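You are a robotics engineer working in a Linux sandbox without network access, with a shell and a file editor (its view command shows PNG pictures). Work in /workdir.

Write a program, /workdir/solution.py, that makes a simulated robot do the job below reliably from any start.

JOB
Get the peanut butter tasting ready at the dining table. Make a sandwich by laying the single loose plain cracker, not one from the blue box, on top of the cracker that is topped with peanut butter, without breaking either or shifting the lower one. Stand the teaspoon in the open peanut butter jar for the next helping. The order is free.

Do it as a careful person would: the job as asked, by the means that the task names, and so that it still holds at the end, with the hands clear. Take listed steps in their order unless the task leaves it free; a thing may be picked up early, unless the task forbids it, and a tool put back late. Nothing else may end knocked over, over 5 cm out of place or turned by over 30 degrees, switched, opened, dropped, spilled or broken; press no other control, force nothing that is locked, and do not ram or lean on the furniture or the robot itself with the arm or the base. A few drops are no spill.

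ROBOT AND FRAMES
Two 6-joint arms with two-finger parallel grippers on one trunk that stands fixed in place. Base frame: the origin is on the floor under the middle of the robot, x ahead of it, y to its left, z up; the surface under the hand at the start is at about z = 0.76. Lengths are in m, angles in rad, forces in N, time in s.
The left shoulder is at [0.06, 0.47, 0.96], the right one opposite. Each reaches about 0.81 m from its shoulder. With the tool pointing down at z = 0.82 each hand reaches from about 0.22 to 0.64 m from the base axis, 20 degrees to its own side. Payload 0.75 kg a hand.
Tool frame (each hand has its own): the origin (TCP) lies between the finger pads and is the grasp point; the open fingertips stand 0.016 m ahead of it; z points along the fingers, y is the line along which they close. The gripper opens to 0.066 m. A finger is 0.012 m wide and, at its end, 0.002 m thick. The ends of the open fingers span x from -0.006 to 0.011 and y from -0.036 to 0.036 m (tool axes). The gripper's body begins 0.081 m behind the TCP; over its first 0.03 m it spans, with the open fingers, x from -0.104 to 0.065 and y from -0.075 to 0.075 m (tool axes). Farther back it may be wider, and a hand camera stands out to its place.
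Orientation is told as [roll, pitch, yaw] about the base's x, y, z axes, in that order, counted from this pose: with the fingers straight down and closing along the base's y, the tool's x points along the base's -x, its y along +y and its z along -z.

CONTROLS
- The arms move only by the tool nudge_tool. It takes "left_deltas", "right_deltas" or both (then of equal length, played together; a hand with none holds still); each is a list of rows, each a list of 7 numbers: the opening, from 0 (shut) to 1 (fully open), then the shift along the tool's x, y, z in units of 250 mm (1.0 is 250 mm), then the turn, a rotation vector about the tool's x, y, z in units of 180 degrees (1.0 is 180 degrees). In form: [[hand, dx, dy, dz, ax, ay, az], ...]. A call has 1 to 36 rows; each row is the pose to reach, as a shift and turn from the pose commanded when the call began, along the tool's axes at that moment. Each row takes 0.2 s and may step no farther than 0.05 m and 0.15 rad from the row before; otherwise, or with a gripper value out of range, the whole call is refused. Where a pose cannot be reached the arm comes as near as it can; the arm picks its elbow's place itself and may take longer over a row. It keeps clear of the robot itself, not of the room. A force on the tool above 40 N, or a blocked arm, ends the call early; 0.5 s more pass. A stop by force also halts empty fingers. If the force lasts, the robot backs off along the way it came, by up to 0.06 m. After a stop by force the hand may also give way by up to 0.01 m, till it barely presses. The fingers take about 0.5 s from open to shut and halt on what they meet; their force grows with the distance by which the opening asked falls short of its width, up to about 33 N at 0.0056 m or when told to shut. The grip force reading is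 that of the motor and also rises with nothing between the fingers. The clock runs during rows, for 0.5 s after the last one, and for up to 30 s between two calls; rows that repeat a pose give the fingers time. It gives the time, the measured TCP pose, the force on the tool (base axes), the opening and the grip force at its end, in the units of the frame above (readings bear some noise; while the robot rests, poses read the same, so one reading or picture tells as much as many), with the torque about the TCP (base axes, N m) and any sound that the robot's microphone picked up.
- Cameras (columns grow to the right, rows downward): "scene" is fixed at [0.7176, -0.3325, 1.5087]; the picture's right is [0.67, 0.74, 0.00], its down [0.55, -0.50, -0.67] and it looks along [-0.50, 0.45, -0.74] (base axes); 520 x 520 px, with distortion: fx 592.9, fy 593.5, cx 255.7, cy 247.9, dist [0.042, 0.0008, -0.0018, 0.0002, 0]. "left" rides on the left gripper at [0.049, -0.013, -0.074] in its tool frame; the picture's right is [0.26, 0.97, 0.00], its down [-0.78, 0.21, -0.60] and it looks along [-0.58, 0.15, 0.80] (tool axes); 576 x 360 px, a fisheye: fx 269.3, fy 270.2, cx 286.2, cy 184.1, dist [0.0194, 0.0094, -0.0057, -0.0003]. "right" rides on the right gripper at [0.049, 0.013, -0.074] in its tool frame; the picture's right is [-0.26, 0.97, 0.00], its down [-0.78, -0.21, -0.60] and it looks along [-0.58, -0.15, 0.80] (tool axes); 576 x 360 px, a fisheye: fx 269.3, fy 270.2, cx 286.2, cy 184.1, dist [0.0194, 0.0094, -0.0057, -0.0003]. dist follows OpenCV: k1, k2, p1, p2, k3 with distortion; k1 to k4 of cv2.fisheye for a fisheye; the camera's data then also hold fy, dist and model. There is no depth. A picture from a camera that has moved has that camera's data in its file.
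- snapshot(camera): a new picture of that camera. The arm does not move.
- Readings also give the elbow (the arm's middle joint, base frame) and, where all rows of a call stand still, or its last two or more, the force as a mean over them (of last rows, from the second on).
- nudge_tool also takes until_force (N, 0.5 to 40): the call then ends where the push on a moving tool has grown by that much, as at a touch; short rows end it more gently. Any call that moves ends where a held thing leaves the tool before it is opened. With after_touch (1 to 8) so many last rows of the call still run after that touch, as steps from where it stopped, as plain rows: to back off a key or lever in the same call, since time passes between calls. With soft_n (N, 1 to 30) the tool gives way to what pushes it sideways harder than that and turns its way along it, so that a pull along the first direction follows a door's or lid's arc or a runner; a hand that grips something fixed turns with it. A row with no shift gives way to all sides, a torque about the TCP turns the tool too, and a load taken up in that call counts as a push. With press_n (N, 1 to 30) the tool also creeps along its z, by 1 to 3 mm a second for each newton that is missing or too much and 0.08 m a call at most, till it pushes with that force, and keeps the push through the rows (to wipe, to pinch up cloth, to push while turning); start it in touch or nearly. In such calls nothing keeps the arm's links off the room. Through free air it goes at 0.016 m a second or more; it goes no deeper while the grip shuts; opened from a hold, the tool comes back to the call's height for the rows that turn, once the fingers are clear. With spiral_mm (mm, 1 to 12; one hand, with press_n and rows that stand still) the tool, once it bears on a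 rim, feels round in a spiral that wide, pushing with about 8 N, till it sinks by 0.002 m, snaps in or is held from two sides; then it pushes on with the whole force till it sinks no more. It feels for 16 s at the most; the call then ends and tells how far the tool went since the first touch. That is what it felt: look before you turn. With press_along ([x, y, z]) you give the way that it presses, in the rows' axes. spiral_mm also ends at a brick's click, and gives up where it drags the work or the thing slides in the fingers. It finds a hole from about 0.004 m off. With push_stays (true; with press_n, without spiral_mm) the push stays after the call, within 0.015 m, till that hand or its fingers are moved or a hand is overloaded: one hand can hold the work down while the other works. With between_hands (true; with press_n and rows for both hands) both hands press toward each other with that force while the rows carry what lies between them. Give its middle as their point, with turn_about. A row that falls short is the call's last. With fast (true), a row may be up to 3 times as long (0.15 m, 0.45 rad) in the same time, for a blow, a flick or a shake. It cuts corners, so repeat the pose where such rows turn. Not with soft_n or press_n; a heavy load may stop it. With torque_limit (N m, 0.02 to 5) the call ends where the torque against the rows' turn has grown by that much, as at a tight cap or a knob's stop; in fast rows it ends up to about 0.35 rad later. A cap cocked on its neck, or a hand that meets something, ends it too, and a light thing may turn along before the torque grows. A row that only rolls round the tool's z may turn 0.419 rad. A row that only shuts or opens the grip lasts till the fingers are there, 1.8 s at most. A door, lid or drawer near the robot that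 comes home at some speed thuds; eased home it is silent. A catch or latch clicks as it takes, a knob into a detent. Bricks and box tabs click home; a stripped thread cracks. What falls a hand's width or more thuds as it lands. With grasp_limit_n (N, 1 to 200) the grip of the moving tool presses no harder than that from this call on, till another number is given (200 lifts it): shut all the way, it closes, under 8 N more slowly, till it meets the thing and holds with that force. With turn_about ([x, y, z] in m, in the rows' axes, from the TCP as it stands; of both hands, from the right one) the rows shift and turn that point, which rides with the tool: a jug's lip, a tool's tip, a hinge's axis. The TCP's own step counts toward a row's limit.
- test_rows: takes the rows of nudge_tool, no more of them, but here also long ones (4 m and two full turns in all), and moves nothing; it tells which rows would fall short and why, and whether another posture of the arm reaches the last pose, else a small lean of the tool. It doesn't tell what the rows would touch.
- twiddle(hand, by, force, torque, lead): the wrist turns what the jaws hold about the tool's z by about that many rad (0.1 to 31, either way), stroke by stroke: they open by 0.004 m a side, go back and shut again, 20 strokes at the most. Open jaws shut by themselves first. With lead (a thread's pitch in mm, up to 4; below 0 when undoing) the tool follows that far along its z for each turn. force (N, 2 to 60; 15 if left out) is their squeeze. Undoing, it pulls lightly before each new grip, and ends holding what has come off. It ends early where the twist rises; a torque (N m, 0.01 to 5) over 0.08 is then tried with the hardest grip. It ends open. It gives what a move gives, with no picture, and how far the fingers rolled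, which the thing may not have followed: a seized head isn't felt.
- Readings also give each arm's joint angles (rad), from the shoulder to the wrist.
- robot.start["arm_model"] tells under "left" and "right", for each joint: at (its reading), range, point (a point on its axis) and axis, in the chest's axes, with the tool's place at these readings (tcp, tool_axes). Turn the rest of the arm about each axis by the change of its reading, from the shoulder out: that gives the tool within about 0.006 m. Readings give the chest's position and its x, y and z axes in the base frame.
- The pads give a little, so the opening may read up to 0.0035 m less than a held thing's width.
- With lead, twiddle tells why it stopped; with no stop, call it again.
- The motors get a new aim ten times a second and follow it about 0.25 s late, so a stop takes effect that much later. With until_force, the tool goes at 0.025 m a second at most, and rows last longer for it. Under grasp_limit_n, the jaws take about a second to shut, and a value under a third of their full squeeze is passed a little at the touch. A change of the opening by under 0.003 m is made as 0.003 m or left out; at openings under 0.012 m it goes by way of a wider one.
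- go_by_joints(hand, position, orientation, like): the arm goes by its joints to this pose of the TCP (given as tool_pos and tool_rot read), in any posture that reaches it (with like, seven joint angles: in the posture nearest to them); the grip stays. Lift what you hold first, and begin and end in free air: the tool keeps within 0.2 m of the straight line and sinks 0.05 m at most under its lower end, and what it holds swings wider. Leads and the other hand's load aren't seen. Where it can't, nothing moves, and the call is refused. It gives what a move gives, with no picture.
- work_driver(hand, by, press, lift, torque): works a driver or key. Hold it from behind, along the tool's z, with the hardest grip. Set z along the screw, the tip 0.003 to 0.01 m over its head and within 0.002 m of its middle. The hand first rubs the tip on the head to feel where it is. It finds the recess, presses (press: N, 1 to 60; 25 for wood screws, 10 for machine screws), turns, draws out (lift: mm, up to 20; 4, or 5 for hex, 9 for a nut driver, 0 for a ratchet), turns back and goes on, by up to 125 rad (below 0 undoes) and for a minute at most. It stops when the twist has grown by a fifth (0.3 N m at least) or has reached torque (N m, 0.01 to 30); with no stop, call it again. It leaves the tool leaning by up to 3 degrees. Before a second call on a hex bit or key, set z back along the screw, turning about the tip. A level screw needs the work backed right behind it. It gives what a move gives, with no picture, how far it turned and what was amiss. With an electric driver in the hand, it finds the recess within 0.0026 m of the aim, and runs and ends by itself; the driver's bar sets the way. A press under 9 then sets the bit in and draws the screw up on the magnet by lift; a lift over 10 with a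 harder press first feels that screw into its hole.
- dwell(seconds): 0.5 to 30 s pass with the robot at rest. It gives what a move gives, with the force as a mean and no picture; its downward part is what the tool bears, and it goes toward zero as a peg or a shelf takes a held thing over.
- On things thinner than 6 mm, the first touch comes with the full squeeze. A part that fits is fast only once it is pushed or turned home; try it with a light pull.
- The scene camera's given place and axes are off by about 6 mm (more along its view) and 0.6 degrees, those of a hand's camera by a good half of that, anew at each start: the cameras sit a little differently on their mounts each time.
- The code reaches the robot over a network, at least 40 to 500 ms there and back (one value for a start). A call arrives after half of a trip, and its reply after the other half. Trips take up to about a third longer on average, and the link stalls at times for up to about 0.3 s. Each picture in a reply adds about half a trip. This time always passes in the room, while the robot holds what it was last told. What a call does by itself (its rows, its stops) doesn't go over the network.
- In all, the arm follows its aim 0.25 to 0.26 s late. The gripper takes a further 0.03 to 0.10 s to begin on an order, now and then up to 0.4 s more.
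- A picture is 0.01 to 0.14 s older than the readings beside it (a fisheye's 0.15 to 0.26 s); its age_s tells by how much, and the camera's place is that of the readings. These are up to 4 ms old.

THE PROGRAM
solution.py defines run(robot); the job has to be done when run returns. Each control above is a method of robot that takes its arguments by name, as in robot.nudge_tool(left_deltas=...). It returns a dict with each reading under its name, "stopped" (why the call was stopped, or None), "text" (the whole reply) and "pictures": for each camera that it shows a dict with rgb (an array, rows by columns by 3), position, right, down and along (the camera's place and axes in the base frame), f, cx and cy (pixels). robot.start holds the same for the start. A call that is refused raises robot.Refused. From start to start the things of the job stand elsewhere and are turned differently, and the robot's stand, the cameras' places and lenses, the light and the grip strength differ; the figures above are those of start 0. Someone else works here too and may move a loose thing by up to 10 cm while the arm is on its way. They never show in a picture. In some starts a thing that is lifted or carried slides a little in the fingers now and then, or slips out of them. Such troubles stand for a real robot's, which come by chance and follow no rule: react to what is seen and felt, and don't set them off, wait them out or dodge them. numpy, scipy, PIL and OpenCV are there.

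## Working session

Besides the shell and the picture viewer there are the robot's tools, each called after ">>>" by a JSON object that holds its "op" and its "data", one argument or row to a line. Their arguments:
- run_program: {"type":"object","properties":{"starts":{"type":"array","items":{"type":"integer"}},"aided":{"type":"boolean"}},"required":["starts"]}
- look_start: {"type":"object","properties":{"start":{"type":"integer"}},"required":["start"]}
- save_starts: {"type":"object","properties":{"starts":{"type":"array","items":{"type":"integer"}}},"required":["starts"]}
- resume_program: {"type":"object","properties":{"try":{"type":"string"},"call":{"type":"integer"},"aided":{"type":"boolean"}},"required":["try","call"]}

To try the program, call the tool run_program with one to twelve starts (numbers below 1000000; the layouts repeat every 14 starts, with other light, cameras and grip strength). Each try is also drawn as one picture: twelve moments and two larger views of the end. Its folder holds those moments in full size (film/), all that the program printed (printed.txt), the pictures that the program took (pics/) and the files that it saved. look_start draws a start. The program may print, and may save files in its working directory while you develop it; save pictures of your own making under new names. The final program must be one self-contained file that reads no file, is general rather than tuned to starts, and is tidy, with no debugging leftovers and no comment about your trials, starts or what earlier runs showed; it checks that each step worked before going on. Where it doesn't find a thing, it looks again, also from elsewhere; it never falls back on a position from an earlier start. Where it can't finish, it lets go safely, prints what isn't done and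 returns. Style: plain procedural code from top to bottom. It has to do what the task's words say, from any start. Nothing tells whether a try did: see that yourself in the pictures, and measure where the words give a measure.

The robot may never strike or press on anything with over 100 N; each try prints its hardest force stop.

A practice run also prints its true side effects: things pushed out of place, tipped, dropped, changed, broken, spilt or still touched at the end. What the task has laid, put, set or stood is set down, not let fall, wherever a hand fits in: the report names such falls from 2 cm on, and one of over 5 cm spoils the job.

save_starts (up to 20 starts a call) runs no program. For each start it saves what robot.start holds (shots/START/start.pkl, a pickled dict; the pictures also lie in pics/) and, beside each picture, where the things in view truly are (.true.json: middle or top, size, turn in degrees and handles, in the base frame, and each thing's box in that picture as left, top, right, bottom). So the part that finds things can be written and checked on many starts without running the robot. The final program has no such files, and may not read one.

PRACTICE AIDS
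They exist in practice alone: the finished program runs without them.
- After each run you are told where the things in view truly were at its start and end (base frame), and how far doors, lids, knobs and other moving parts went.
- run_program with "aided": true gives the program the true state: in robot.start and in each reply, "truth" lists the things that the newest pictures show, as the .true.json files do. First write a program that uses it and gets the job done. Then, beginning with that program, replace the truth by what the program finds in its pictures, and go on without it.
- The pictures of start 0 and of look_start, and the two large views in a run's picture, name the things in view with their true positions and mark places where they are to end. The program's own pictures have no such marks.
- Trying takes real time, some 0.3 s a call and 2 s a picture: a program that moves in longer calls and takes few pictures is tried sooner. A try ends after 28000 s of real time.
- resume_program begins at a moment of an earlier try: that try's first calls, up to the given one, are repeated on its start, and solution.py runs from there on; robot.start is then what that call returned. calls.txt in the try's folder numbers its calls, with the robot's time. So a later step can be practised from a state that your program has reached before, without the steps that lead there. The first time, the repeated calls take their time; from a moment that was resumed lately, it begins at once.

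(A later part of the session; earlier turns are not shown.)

>>> {"op": "run_program", "data": {
  "starts": [104,105,106,107,108,109,110,111]
}}

```text
start 104: the program ran to its end; ended at 182 s after 82 calls; force stops 0; side effects: none; picture: runs/032_start104/film.png
truly, at the start (base frame, m): plain cracker middle [0.422, -0.253, 0.762], turned -106.0 degrees; topped cracker middle [0.499, -0.282, 0.762], turned -55.0 degrees; teaspoon middle [0.287, 0.065, 0.767], turned 55.0 degrees; peanut butter jar middle [0.333, -0.091, 0.808], turned 29.0 degrees; peanut butter dollop middle [0.499, -0.283, 0.769]; mini pumpkin middle [0.39, -0.628, 0.957], turned -160.0 degrees; browning dial middle [0.37, -0.557, 0.809], turned to 100.0 degrees (shut 0.0, open 250.0); snack plate middle [0.565, 0.185, 0.77], turned 180.0 degrees; frozen button middle [0.443, -0.574, 0.837], slid to -0.0 (shut 0.0, open 0.002); jar lid middle [0.599, -0.156, 0.77], turned 180.0 degrees
truly, at the end (base frame, m): plain cracker middle [0.498, -0.28, 0.778], turned -54.0 degrees; topped cracker middle [0.499, -0.282, 0.762], turned -55.0 degrees; teaspoon middle [0.33, -0.077, 0.829], turned -82.0 degrees; peanut butter jar middle [0.333, -0.091, 0.808], turned 29.0 degrees; mini pumpkin middle [0.39, -0.628, 0.957], turned -160.0 degrees; browning dial middle [0.37, -0.557, 0.809], turned to 100.0 degrees (shut 0.0, open 250.0); frozen button middle [0.443, -0.574, 0.837], slid to -0.0 (shut 0.0, open 0.002); peanut butter dollop middle [0.499, -0.283, 0.769]; mug middle [0.54, 0.365, 0.807], turned -160.0 degrees; reheat button middle [0.443, -0.574, 0.813], slid to -0.0 (shut 0.0, open 0.002); cancel button middle [0.443, -0.574, 0.789], slid to -0.0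 (shut 0.0, open 0.002); silk flower bunch middle [0.374, -0.755, 1.049], turned 180.0 degrees; toaster lever middle [0.392, -0.678, 0.865], slid to -0.0 (shut 0.0, open 0.06)
truly, parts that move: browning dial turns from 0 (shut) to 250 (open) degrees: 100 at the start, 100 to 100 on the way, 100 at the end; frozen button slides from 0 (shut) to 2 (open) mm: -0 at the start, -0 to -0 on the way, -0 at the end; toaster lever slides from 0 (shut) to 60 (open) mm: -0 at the start, -0 to -0 on the way, -0 at the end; reheat button slides from 0 (shut) to 2 (open) mm: -0 at the start, -0 to -0 on the way, -0 at the end; cancel button slides from 0 (shut) to 2 (open) mm: -0 at the start, -0 to -0 on the way, -0 at the end

start 105: the program ran to its end; ended at 167 s after 71 calls; force stops 0; side effects: none; picture: runs/032_start105/film.png
truly, at the start (base frame, m): plain cracker middle [0.333, -0.039, 0.762], turned -18.0 degrees; topped cracker middle [0.49, -0.153, 0.762], turned -43.0 degrees; teaspoon middle [0.311, 0.096, 0.767], turned 180.0 degrees; peanut butter jar middle [0.432, 0.021, 0.808], turned -16.0 degrees; peanut butter dollop middle [0.491, -0.154, 0.769]; browning dial middle [0.37, -0.457, 0.809], turned to 100.0 degrees (shut 0.0, open 250.0); mini pumpkin middle [0.39, -0.528, 0.957], turned -160.0 degrees; frozen button middle [0.443, -0.474, 0.837], slid to -0.0 (shut 0.0, open 0.002); jar lid middle [0.599, -0.056, 0.77], turned 180.0 degrees; reheat button middle [0.443, -0.474, 0.813], slid to -0.0 (shut 0.0, open 0.002); cancel button middle [0.443, -0.474, 0.789], slid to -0.0 (shut 0.0, open 0.002); tasting card middle [0.67, -0.118, 0.76], its own corners [[0.766, -0.072, 0.76], [0.597, -0.04, 0.76], [0.574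, -0.164, 0.76], [0.743, -0.196, 0.76]], 100% lying open
truly, at the end (base frame, m): plain cracker middle [0.492, -0.152, 0.778], turned 47.0 degrees; topped cracker middle [0.49, -0.153, 0.762], turned -43.0 degrees; teaspoon middle [0.43, 0.005, 0.829], turned 72.0 degrees; peanut butter jar middle [0.432, 0.021, 0.808], turned -16.0 degrees; mini pumpkin middle [0.39, -0.528, 0.957], turned -160.0 degrees; browning dial middle [0.37, -0.457, 0.809], turned to 100.0 degrees (shut 0.0, open 250.0); frozen button middle [0.443, -0.474, 0.837], slid to -0.0 (shut 0.0, open 0.002); reheat button middle [0.443, -0.474, 0.813], slid to -0.0 (shut 0.0, open 0.002); toaster lever middle [0.392, -0.578, 0.865], slid to -0.0 (shut 0.0, open 0.06); cancel button middle [0.443, -0.474, 0.789], slid to -0.0 (shut 0.0, open 0.002); peanut butter dollop middle [0.491, -0.154, 0.769]; toaster middle [0.388, -0.601, 0.841], turned 172.0 degrees; mug middle [0.54, 0.465, 0.807], turned -160.0 degrees
truly, parts that move: browning dial turns from 0 (shut) to 250 (open) degrees: 100 at the start, 100 to 100 on the way, 100 at the end; frozen button slides from 0 (shut) to 2 (open) mm: -0 at the start, -0 to -0 on the way, -0 at the end; reheat button slides from 0 (shut) to 2 (open) mm: -0 at the start, -0 to -0 on the way, -0 at the end; cancel button slides from 0 (shut) to 2 (open) mm: -0 at the start, -0 to -0 on the way, -0 at the end; toaster lever slides from 0 (shut) to 60 (open) mm: -0 at the start, -0 to -0 on the way, -0 at the end

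start 106: the program ran to its end; ended at 247 s after 93 calls; force stops 0; side effects: none; picture: runs/032_start106/film.png
truly, at the start (base frame, m): plain cracker middle [0.447, -0.013, 0.762], turned 102.0 degrees; topped cracker middle [0.524, -0.217, 0.762], turned -113.0 degrees; teaspoon middle [0.353, 0.013, 0.767], turned -76.0 degrees; peanut butter jar middle [0.329, 0.144, 0.808], turned -67.0 degrees; peanut butter dollop middle [0.524, -0.218, 0.769]; browning dial middle [0.371, -0.456, 0.809], turned to 100.0 degrees (shut 0.0, open 250.0); snack plate middle [0.565, 0.285, 0.77], turned 180.0 degrees; jar lid middle [0.599, -0.056, 0.77], turned -180.0 degrees; mini pumpkin middle [0.39, -0.528, 0.957], turned -160.0 degrees; frozen button middle [0.443, -0.474, 0.837], slid to -0.0 (shut 0.0, open 0.002); reheat button middle [0.443, -0.474, 0.813], slid to -0.0 (shut 0.0, open 0.002); cancel button middle [0.443, -0.474, 0.789], slid to -0.0 (shut 0.0, open 0.002); tasting card middle [0.67, -0.118, 0.76], its own corners [[0.766, -0.071, 0.76], [0.597, -0.04, 0.76], [0.574, -0.164, 0.76], [0.743, -0.195, 0.76]], 100% lying open
truly, at the end (base frame, m): plain cracker middle [0.527, -0.218, 0.778], turned 67.0 degrees; topped cracker middle [0.524, -0.217, 0.762], turned -113.0 degrees; teaspoon middle [0.321, 0.139, 0.826], turned 64.0 degrees; peanut butter jar middle [0.329, 0.144, 0.808], turned -67.0 degrees; mini pumpkin middle [0.39, -0.528, 0.957], turned -160.0 degrees; browning dial middle [0.371, -0.456, 0.809], turned to 100.0 degrees (shut 0.0, open 250.0); silk flower bunch middle [0.374, -0.655, 1.049], turned 180.0 degrees; frozen button middle [0.443, -0.474, 0.837], slid to -0.0 (shut 0.0, open 0.002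); toaster lever middle [0.392, -0.577, 0.865], slid to -0.0 (shut 0.0, open 0.06); vase middle [0.38, -0.649, 0.976], turned 180.0 degrees; reheat button middle [0.443, -0.474, 0.813], slid to -0.0 (shut 0.0, open 0.002); cancel button middle [0.443, -0.474, 0.789], slid to -0.0 (shut 0.0, open 0.002); toaster middle [0.389, -0.601, 0.841], turned 172.0 degrees; peanut butter dollop middle [0.524, -0.218, 0.769]; mug middle [0.54, 0.465, 0.807], turned -160.0 degrees
truly, parts that move: browning dial turns from 0 (shut) to 250 (open) degrees: 100 at the start, 100 to 100 on the way, 100 at the end; frozen button slides from 0 (shut) to 2 (open) mm: -0 at the start, -0 to -0 on the way, -0 at the end; reheat button slides from 0 (shut) to 2 (open) mm: -0 at the start, -0 to -0 on the way, -0 at the end; cancel button slides from 0 (shut) to 2 (open) mm: -0 at the start, -0 to -0 on the way, -0 at the end; toaster lever slides from 0 (shut) to 60 (open) mm: -0 at the start, -0 to -0 on the way, -0 at the end

start 107: the program ran to its end; ended at 183 s after 78 calls; force stops 0; side effects: none; picture: runs/032_start107/film.png
truly, at the start (base frame, m): plain cracker middle [0.339, -0.293, 0.762], turned -169.0 degrees; topped cracker middle [0.548, -0.314, 0.762], turned -54.0 degrees; teaspoon middle [0.379, -0.085, 0.767], turned -65.0 degrees; peanut butter jar middle [0.485, 0.05, 0.808], turned 94.0 degrees; mini pumpkin middle [0.44, -0.578, 0.957], turned -160.0 degrees; browning dial middle [0.421, -0.506, 0.809], turned to 100.0 degrees (shut 0.0, open 250.0); frozen button middle [0.493, -0.524, 0.837], slid to -0.0 (shut 0.0, open 0.002); silk flower bunch middle [0.424, -0.705, 1.049], turned 180.0 degrees; reheat button middle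 [0.493, -0.524, 0.813], slid to -0.0 (shut 0.0, open 0.002); toaster lever middle [0.442, -0.627, 0.865], slid to -0.0 (shut 0.0, open 0.06); vase middle [0.43, -0.699, 0.976], turned 180.0 degrees; cancel button middle [0.493, -0.524, 0.789], slid to -0.0 (shut 0.0, open 0.002); peanut butter dollop middle [0.549, -0.315, 0.769]; toaster middle [0.439, -0.651, 0.841], turned 172.0 degrees
truly, at the end (base frame, m): plain cracker middle [0.551, -0.311, 0.778], turned -142.0 degrees; topped cracker middle [0.548, -0.314, 0.762], turned -54.0 degrees; teaspoon middle [0.488, 0.05, 0.834], turned 0.0 degrees; peanut butter jar middle [0.485, 0.05, 0.808], turned 94.0 degrees; mini pumpkin middle [0.44, -0.578, 0.957], turned -160.0 degrees; browning dial middle [0.421, -0.506, 0.809], turned to 100.0 degrees (shut 0.0, open 250.0); frozen button middle [0.493, -0.524, 0.837], slid to -0.0 (shut 0.0, open 0.002); silk flower bunch middle [0.424, -0.705, 1.049], turned 180.0 degrees; reheat button middle [0.493, -0.524, 0.813], slid to -0.0 (shut 0.0, open 0.002); toaster lever middle [0.442, -0.627, 0.865], slid to -0.0 (shut 0.0, open 0.06); vase middle [0.43, -0.699, 0.976], turned 180.0 degrees; cancel button middle [0.493, -0.524, 0.789], slid to -0.0 (shut 0.0, open 0.002); peanut butter dollop middle [0.549, -0.315, 0.769]; toaster middle [0.439, -0.651, 0.841], turned 172.0 degrees
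truly, parts that move: browning dial turns from 0 (shut) to 250 (open) degrees: 100 at the start, 100 to 100 on the way, 100 at the end; frozen button slides from 0 (shut) to 2 (open) mm: -0 at the start, -0 to -0 on the way, -0 at the end; reheat button slides from 0 (shut) to 2 (open) mm: -0 at the start, -0 to -0 on the way, -0 at the end; toaster lever slides from 0 (shut) to 60 (open) mm: -0 at the start, -0 to -0 on the way, -0 at the end; cancel button slides from 0 (shut) to 2 (open) mm: -0 at the start, -0 to -0 on the way, -0 at the end

start 108: the program ran to its end; ended at 218 s after 92 calls; force stops 0; side effects: none; picture: runs/032_start108/film.png
truly, at the start (base frame, m): plain cracker middle [0.404, -0.152, 0.762], turned -161.0 degrees; topped cracker middle [0.492, -0.263, 0.762], turned -91.0 degrees; teaspoon middle [0.298, -0.018, 0.767], turned 131.0 degrees; peanut butter jar middle [0.358, 0.143, 0.808], turned -47.0 degrees; mini pumpkin middle [0.39, -0.528, 0.957], turned -160.0 degrees; peanut butter dollop middle [0.492, -0.264, 0.769]; frozen button middle [0.443, -0.474, 0.837], slid to -0.0 (shut 0.0, open 0.002); browning dial middle [0.371, -0.456, 0.809], turned to 100.0 degrees (shut 0.0, open 250.0); reheat button middle [0.443, -0.474, 0.813], slid to -0.0 (shut 0.0, open 0.002); cancel button middle [0.443, -0.474, 0.789], slid to -0.0 (shut 0.0, open 0.002); pepper shaker cap middle [0.603, -0.482, 0.864], turned -180.0 degrees; toaster lever middle [0.392, -0.577, 0.865], slid to -0.0 (shut 0.0, open 0.06); silk flower bunch middle [0.374, -0.655, 1.049], turned 180.0 degrees; pepper shaker middle [0.603, -0.482, 0.826], turned 180.0 degrees; salt shaker cap middle [0.663, -0.482, 0.864], turned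 -180.0 degrees; vinegar cruet cap middle [0.605, -0.542, 0.864], turned 180.0 degrees
truly, at the end (base frame, m): plain cracker middle [0.495, -0.263, 0.778], turned 179.0 degrees; topped cracker middle [0.492, -0.263, 0.762], turned -91.0 degrees; teaspoon middle [0.357, 0.148, 0.834], turned 117.0 degrees; peanut butter jar middle [0.358, 0.143, 0.808], turned -47.0 degrees; mini pumpkin middle [0.39, -0.528, 0.957], turned -160.0 degrees; browning dial middle [0.371, -0.456, 0.809], turned to 100.0 degrees (shut 0.0, open 250.0); silk flower bunch middle [0.374, -0.655, 1.049], turned 180.0 degrees; toaster lever middle [0.392, -0.577, 0.865], slid to -0.0 (shut 0.0, open 0.06); vase middle [0.38, -0.649, 0.976], turned 180.0 degrees; reheat button middle [0.443, -0.474, 0.813], slid to -0.0 (shut 0.0, open 0.002); cancel button middle [0.443, -0.474, 0.789], slid to -0.0 (shut 0.0, open 0.002); toaster middle [0.389, -0.601, 0.841], turned 172.0 degrees; mug middle [0.54, 0.465, 0.807], turned -160.0 degrees; pepper shaker cap middle [0.603, -0.482, 0.864], turned -180.0 degrees
truly, parts that move: frozen button slides from 0 (shut) to 2 (open) mm: -0 at the start, -0 to -0 on the way, -0 at the end; browning dial turns from 0 (shut) to 250 (open) degrees: 100 at the start, 100 to 100 on the way, 100 at the end; reheat button slides from 0 (shut) to 2 (open) mm: -0 at the start, -0 to -0 on the way, -0 at the end; cancel button slides from 0 (shut) to 2 (open) mm: -0 at the start, -0 to -0 on the way, -0 at the end; toaster lever slides from 0 (shut) to 60 (open) mm: -0 at the start, -0 to -0 on the way, -0 at the end

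start 109: the program ran to its end; ended at 174 s after 72 calls; force stops 0; side effects: none; picture: runs/032_start109/film.png
truly, at the start (base frame, m): plain cracker middle [0.325, -0.16, 0.762], turned 29.0 degrees; topped cracker middle [0.49, -0.213, 0.762], turned -10.0 degrees; teaspoon middle [0.318, -0.073, 0.767], turned 1.0 degrees; peanut butter jar middle [0.38, 0.078, 0.808], turned 31.0 degrees; snack plate middle [0.565, 0.185, 0.77], turned 180.0 degrees; peanut butter dollop middle [0.491, -0.213, 0.769]; mug middle [0.54, 0.365, 0.807], turned -160.0 degrees; jar lid middle [0.599, -0.156, 0.77], turned 180.0 degrees
truly, at the end (base frame, m): plain cracker middle [0.49, -0.21, 0.778], turned -12.0 degrees; topped cracker middle [0.49, -0.213, 0.762], turned -10.0 degrees; teaspoon middle [0.375, 0.094, 0.83], turned -78.0 degrees; peanut butter jar middle [0.38, 0.078, 0.808], turned 31.0 degrees; mini pumpkin middle [0.39, -0.628, 0.957], turned -160.0 degrees; browning dial middle [0.37, -0.557, 0.809], turned to 100.0 degrees (shut 0.0, open 250.0); frozen button middle [0.443, -0.574, 0.837], slid to -0.0 (shut 0.0, open 0.002); reheat button middle [0.443, -0.574, 0.813], slid to -0.0 (shut 0.0, open 0.002); mug middle [0.54, 0.365, 0.807], turned -160.0 degrees; silk flower bunch middle [0.374, -0.755, 1.049], turned 180.0 degrees; cancel button middle [0.443, -0.574, 0.789], slid to -0.0 (shut 0.0, open 0.002)
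truly, parts that move: browning dial turns from 0 (shut) to 250 (open) degrees: 100 at the start, 100 to 100 on the way, 100 at the end; frozen button slides from 0 (shut) to 2 (open) mm: -0 at the start, -0 to -0 on the way, -0 at the end; toaster lever slides from 0 (shut) to 60 (open) mm: -0 at the start, -0 to -0 on the way, -0 at the end; reheat button slides from 0 (shut) to 2 (open) mm: -0 at the start, -0 to -0 on the way, -0 at the end; cancel button slides from 0 (shut) to 2 (open) mm: -0 at the start, -0 to -0 on the way, -0 at the end

start 110: the program ran to its end; ended at 207 s after 97 calls; force stops 0; side effects: none; picture: runs/032_start110/film.png
truly, at the start (base frame, m): plain cracker middle [0.329, -0.182, 0.762], turned 0.0 degrees; topped cracker middle [0.522, -0.303, 0.762], turned -58.0 degrees; teaspoon middle [0.261, 0.038, 0.767], turned 97.0 degrees; peanut butter jar middle [0.356, 0.072, 0.808], turned 72.0 degrees; peanut butter dollop middle [0.522, -0.304, 0.769]; snack plate middle [0.565, 0.185, 0.77], turned 180.0 degrees; jar lid middle [0.599, -0.156, 0.77], turned 180.0 degrees
truly, at the end (base frame, m): plain cracker middle [0.523, -0.303, 0.778], turned -57.0 degrees; topped cracker middle [0.522, -0.303, 0.762], turned -58.0 degrees; teaspoon middle [0.353, 0.072, 0.834], turned 23.0 degrees; peanut butter jar middle [0.356, 0.072, 0.808], turned 72.0 degrees; mini pumpkin middle [0.39, -0.628, 0.957], turned -160.0 degrees; browning dial middle [0.37, -0.557, 0.809], turned to 100.0 degrees (shut 0.0, open 250.0); frozen button middle [0.443, -0.574, 0.837], slid to -0.0 (shut 0.0, open 0.002); reheat button middle [0.443, -0.574, 0.813], slid to -0.0 (shut 0.0, open 0.002); mug middle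 [0.54, 0.365, 0.807], turned -160.0 degrees; silk flower bunch middle [0.374, -0.755, 1.049], turned 180.0 degrees; cancel button middle [0.443, -0.574, 0.789], slid to -0.0 (shut 0.0, open 0.002); toaster lever middle [0.392, -0.678, 0.865], slid to -0.0 (shut 0.0, open 0.06)
truly, parts that move: browning dial turns from 0 (shut) to 250 (open) degrees: 100 at the start, 100 to 100 on the way, 100 at the end; reheat button slides from 0 (shut) to 2 (open) mm: -0 at the start, -0 to -0 on the way, -0 at the end; toaster lever slides from 0 (shut) to 60 (open) mm: -0 at the start, -0 to -0 on the way, -0 at the end; frozen button slides from 0 (shut) to 2 (open) mm: -0 at the start, -0 to -0 on the way, -0 at the end; cancel button slides from 0 (shut) to 2 (open) mm: -0 at the start, -0 to -0 on the way, -0 at the end

start 111: the program ran to its end; ended at 452 s after 198 calls; force stops 0; side effects: none; picture: runs/032_start111/film.png
truly, at the start (base frame, m): plain cracker middle [0.418, -0.155, 0.762], turned 164.0 degrees; topped cracker middle [0.527, -0.186, 0.762], turned 173.0 degrees; teaspoon middle [0.262, -0.016, 0.767], turned -155.0 degrees; peanut butter jar middle [0.332, 0.14, 0.808], turned -63.0 degrees; mini pumpkin middle [0.39, -0.528, 0.957], turned -160.0 degrees; peanut butter dollop middle [0.526, -0.186, 0.769]; browning dial middle [0.37, -0.457, 0.809], turned to 100.0 degrees (shut 0.0, open 250.0); reheat button middle [0.443, -0.474, 0.813], slid to -0.0 (shut 0.0, open 0.002)
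truly, at the end (base frame, m): plain cracker middle [0.527, -0.188, 0.778], turned 176.0 degrees; topped cracker middle [0.527, -0.186, 0.762], turned 173.0 degrees; teaspoon middle [0.33, 0.135, 0.834], turned -80.0 degrees; peanut butter jar middle [0.332, 0.14, 0.808], turned -63.0 degrees; mini pumpkin middle [0.39, -0.528, 0.957], turned -160.0 degrees; browning dial middle [0.37, -0.457, 0.809], turned to 100.0 degrees (shut 0.0, open 250.0); reheat button middle [0.443, -0.474, 0.813], slid to -0.0 (shut 0.0, open 0.002); toaster lever middle [0.392, -0.578, 0.865], slid to -0.0 (shut 0.0, open 0.06); cancel button middle [0.443, -0.474, 0.789], slid to -0.0 (shut 0.0, open 0.002); toaster middle [0.388, -0.601, 0.841], turned 172.0 degrees; peanut butter dollop middle [0.526, -0.186, 0.769]; mug middle [0.54, 0.465, 0.807], turned -160.0 degrees
truly, parts that move: browning dial turns from 0 (shut) to 250 (open) degrees: 100 at the start, 100 to 100 on the way, 100 at the end; reheat button slides from 0 (shut) to 2 (open) mm: -0 at the start, -0 to -0 on the way, -0 at the end; toaster lever slides from 0 (shut) to 60 (open) mm: -0 at the start, -0 to -0 on the way, -0 at the end; cancel button slides from 0 (shut) to 2 (open) mm: -0 at the start, -0 to -0 on the way, -0 at the end; frozen button slides from 0 (shut) to 2 (open) mm: -0 at the start, -0 to -0 on the way, -0 at the end
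```

```bash
cd /workdir; ls; cmp solution.py dev/final_v1.py && echo same; ls -d */ | head -50
```

```text
__pycache__
dev
dev_c3_backup
dev_c5_backup
dev_c6a_backup
last.sh
pics
runs
shots
solution.py
start0
sum.py
summ.py
same
__pycache__/
dev/
dev_c3_backup/
dev_c5_backup/
dev_c6a_backup/
pics/
runs/
shots/
start0/
```

```bash
cd /workdir/runs; ls | tail -12; ls 032*; for d in 032*/*/; do echo $d; done
```

```text
030_start9
031_start13
031_start3
031_start4
032_start104
032_start105
032_start106
032_start107
032_start108
032_start109
032_start110
032_start111
032_start104:
calls.txt
film
film.png
pics
printed.txt
solution.py

032_start105:
calls.txt
film
film.png
pics
printed.txt
solution.py

032_start106:
calls.txt
film
film.png
pics
printed.txt
solution.py

032_start107:
calls.txt
film
film.png
pics
printed.txt
solution.py

032_start108:
calls.txt
film
film.png
pics
printed.txt
solution.py

032_start109:
calls.txt
film
film.png
pics
printed.txt
solution.py

032_start110:
calls.txt
film
film.png
pics
printed.txt
solution.py

032_start111:
calls.txt
film
film.png
pics
printed.txt
solution.py
032_start104/film/
032_start104/pics/
032_start105/film/
032_start105/pics/
032_start106/film/
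032_start106/pics/
032_start107/film/
032_start107/pics/
032_start108/film/
032_start108/pics/
032_start109/film/
032_start109/pics/
032_start110/film/
032_start110/pics/
032_start111/film/
032_start111/pics/
```

```bash
cd /workdir/runs; for d in 032_*; do echo $d $(wc -l < $d/calls.txt) "left:" $(grep -c "left the tool" $d/calls.txt); done; head -5 032_start111/calls.txt | cut -c1-300; cut -c1-150 032_start111/calls.txt
```

```text
032_start104 82 left: 0
032_start105 71 left: 0
032_start106 93 left: 0
032_start107 78 left: 0
032_start108 92 left: 0
032_start109 72 left: 0
032_start110 97 left: 0
032_start111 198 left: 0
1 8.9 s nudge_tool
2 14.4 s nudge_tool
3 22.4 s nudge_tool
4 25.6 s nudge_tool
5 25.8 s snapshot
1 8.9 s nudge_tool
2 14.4 s nudge_tool
3 22.4 s nudge_tool
4 25.6 s nudge_tool
5 25.8 s snapshot
6 26.1 s snapshot
7 26.5 s snapshot
8 36.7 s nudge_tool
9 38.5 s nudge_tool
10 46.1 s nudge_tool
11 46.3 s snapshot
12 49.5 s nudge_tool
13 49.8 s snapshot
14 51.8 s nudge_tool
15 53.4 s nudge_tool
16 54.6 s nudge_tool
17 55.7 s nudge_tool
18 55.9 s snapshot
19 59.3 s nudge_tool
20 61.6 s nudge_tool
21 63.0 s nudge_tool
22 63.2 s snapshot
23 63.9 s snapshot
24 69.8 s nudge_tool
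25 70.0 s snapshot
26 72.1 s nudge_tool
27 73.7 s nudge_tool
28 75.4 s nudge_tool
29 77.8 s nudge_tool
30 78.0 s snapshot
31 83.9 s nudge_tool
32 84.1 s snapshot
33 87.1 s nudge_tool
34 87.4 s snapshot
35 90.4 s nudge_tool
36 90.7 s snapshot
37 93.3 s nudge_tool
38 95.7 s nudge_tool
39 96.8 s nudge_tool
40 97.1 s snapshot
41 97.7 s snapshot
42 101.2 s nudge_tool
43 103.0 s nudge_tool
44 105.4 s nudge_tool
45 107.1 s nudge_tool
46 107.4 s snapshot
47 109.6 s nudge_tool
48 109.8 s snapshot
49 112.5 s nudge_tool
50 112.7 s snapshot
51 115.5 s nudge_tool
52 116.9 s nudge_tool
53 118.2 s nudge_tool
54 119.7 s nudge_tool
55 120.9 s nudge_tool
56 122.0 s nudge_tool
57 122.2 s snapshot
58 125.0 s nudge_tool
59 127.6 s nudge_tool
60 128.9 s nudge_tool
61 129.2 s snapshot
62 129.9 s snapshot
63 135.3 s nudge_tool
64 137.1 s nudge_tool
65 139.4 s nudge_tool
66 141.1 s nudge_tool
67 141.3 s snapshot
68 146.6 s nudge_tool
69 146.8 s snapshot
70 149.9 s nudge_tool
71 150.1 s snapshot
72 153.1 s nudge_tool
73 154.2 s nudge_tool
74 154.4 s snapshot
75 157.0 s nudge_tool
76 159.5 s nudge_tool
77 160.7 s nudge_tool
78 161.0 s snapshot
79 161.7 s snapshot
80 165.7 s nudge_tool
81 166.0 s snapshot
82 166.6 s snapshot
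83 169.5 s nudge_tool
84 169.7 s snapshot
85 171.9 s nudge_tool
86 173.5 s nudge_tool
87 175.2 s nudge_tool
88 177.5 s nudge_tool
89 177.7 s snapshot
90 186.6 s nudge_tool
91 193.7 s nudge_tool
92 193.9 s snapshot
93 194.3 s snapshot
94 195.0 s snapshot
95 200.2 s nudge_tool
96 200.4 s snapshot
97 200.8 s snapshot
98 209.3 s nudge_tool
99 217.2 s nudge_tool
100 218.7 s nudge_tool
101 219.0 s snapshot
102 221.8 s nudge_tool
103 222.1 s snapshot
104 224.3 s nudge_tool
105 225.8 s nudge_tool
106 227.2 s nudge_tool
107 228.3 s nudge_tool
108 228.6 s snapshot
109 230.5 s nudge_tool
110 232.8 s nudge_tool
111 236.1 s nudge_tool
112 238.2 s nudge_tool
113 246.3 s nudge_tool
114 254.2 s nudge_tool
115 254.5 s snapshot
116 254.8 s snapshot
117 258.2 s nudge_tool
118 258.5 s snapshot
119 258.9 s snapshot
120 259.8 s snapshot
121 264.5 s nudge_tool
122 264.8 s snapshot
123 265.1 s snapshot
124 273.6 s nudge_tool
125 281.6 s nudge_tool
126 281.8 s snapshot
127 284.2 s nudge_tool
128 292.2 s nudge_tool
129 300.0 s nudge_tool
130 302.8 s nudge_tool
131 303.1 s snapshot
132 303.4 s snapshot
133 304.2 s snapshot
134 308.8 s nudge_tool
135 309.1 s snapshot
136 309.4 s snapshot
137 318.0 s nudge_tool
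138 325.9 s nudge_tool
139 327.1 s nudge_tool
140 327.3 s snapshot
141 329.7 s nudge_tool
142 330.0 s snapshot
143 332.2 s nudge_tool
144 333.8 s nudge_tool
145 335.1 s nudge_tool
146 336.2 s nudge_tool
147 336.5 s snapshot
148 338.3 s nudge_tool
149 340.9 s nudge_tool
150 343.4 s nudge_tool
151 345.5 s nudge_tool
152 353.5 s nudge_tool
153 361.4 s nudge_tool
154 362.6 s nudge_tool
155 362.8 s snapshot
156 363.2 s snapshot
157 366.7 s nudge_tool
158 366.9 s snapshot
159 367.3 s snapshot
160 368.1 s snapshot
161 372.6 s nudge_tool
162 372.9 s snapshot
163 373.2 s snapshot
164 381.8 s nudge_tool
165 389.7 s nudge_tool
166 391.2 s nudge_tool
167 391.5 s snapshot
168 393.7 s nudge_tool
169 394.0 s snapshot
170 396.4 s nudge_tool
171 398.0 s nudge_tool
172 399.3 s nudge_tool
173 400.4 s nudge_tool
174 400.7 s snapshot
175 402.5 s nudge_tool
176 404.8 s nudge_tool
177 412.9 s nudge_tool
178 418.1 s nudge_tool
179 418.3 s snapshot
180 419.0 s snapshot
181 419.5 s snapshot
182 421.5 s nudge_tool
183 423.6 s nudge_tool
184 426.3 s nudge_tool
185 428.3 s nudge_tool
186 428.5 s snapshot
187 428.9 s snapshot
188 430.6 s nudge_tool
189 432.1 s nudge_tool
190 435.3 s nudge_tool
191 443.3 s nudge_tool
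192 446.8 s nudge_tool
193 447.0 s snapshot
194 447.4 s snapshot
195 450.7 s nudge_tool
196 450.9 s snapshot
197 451.2 s snapshot
198 452.0 s snapshot
```

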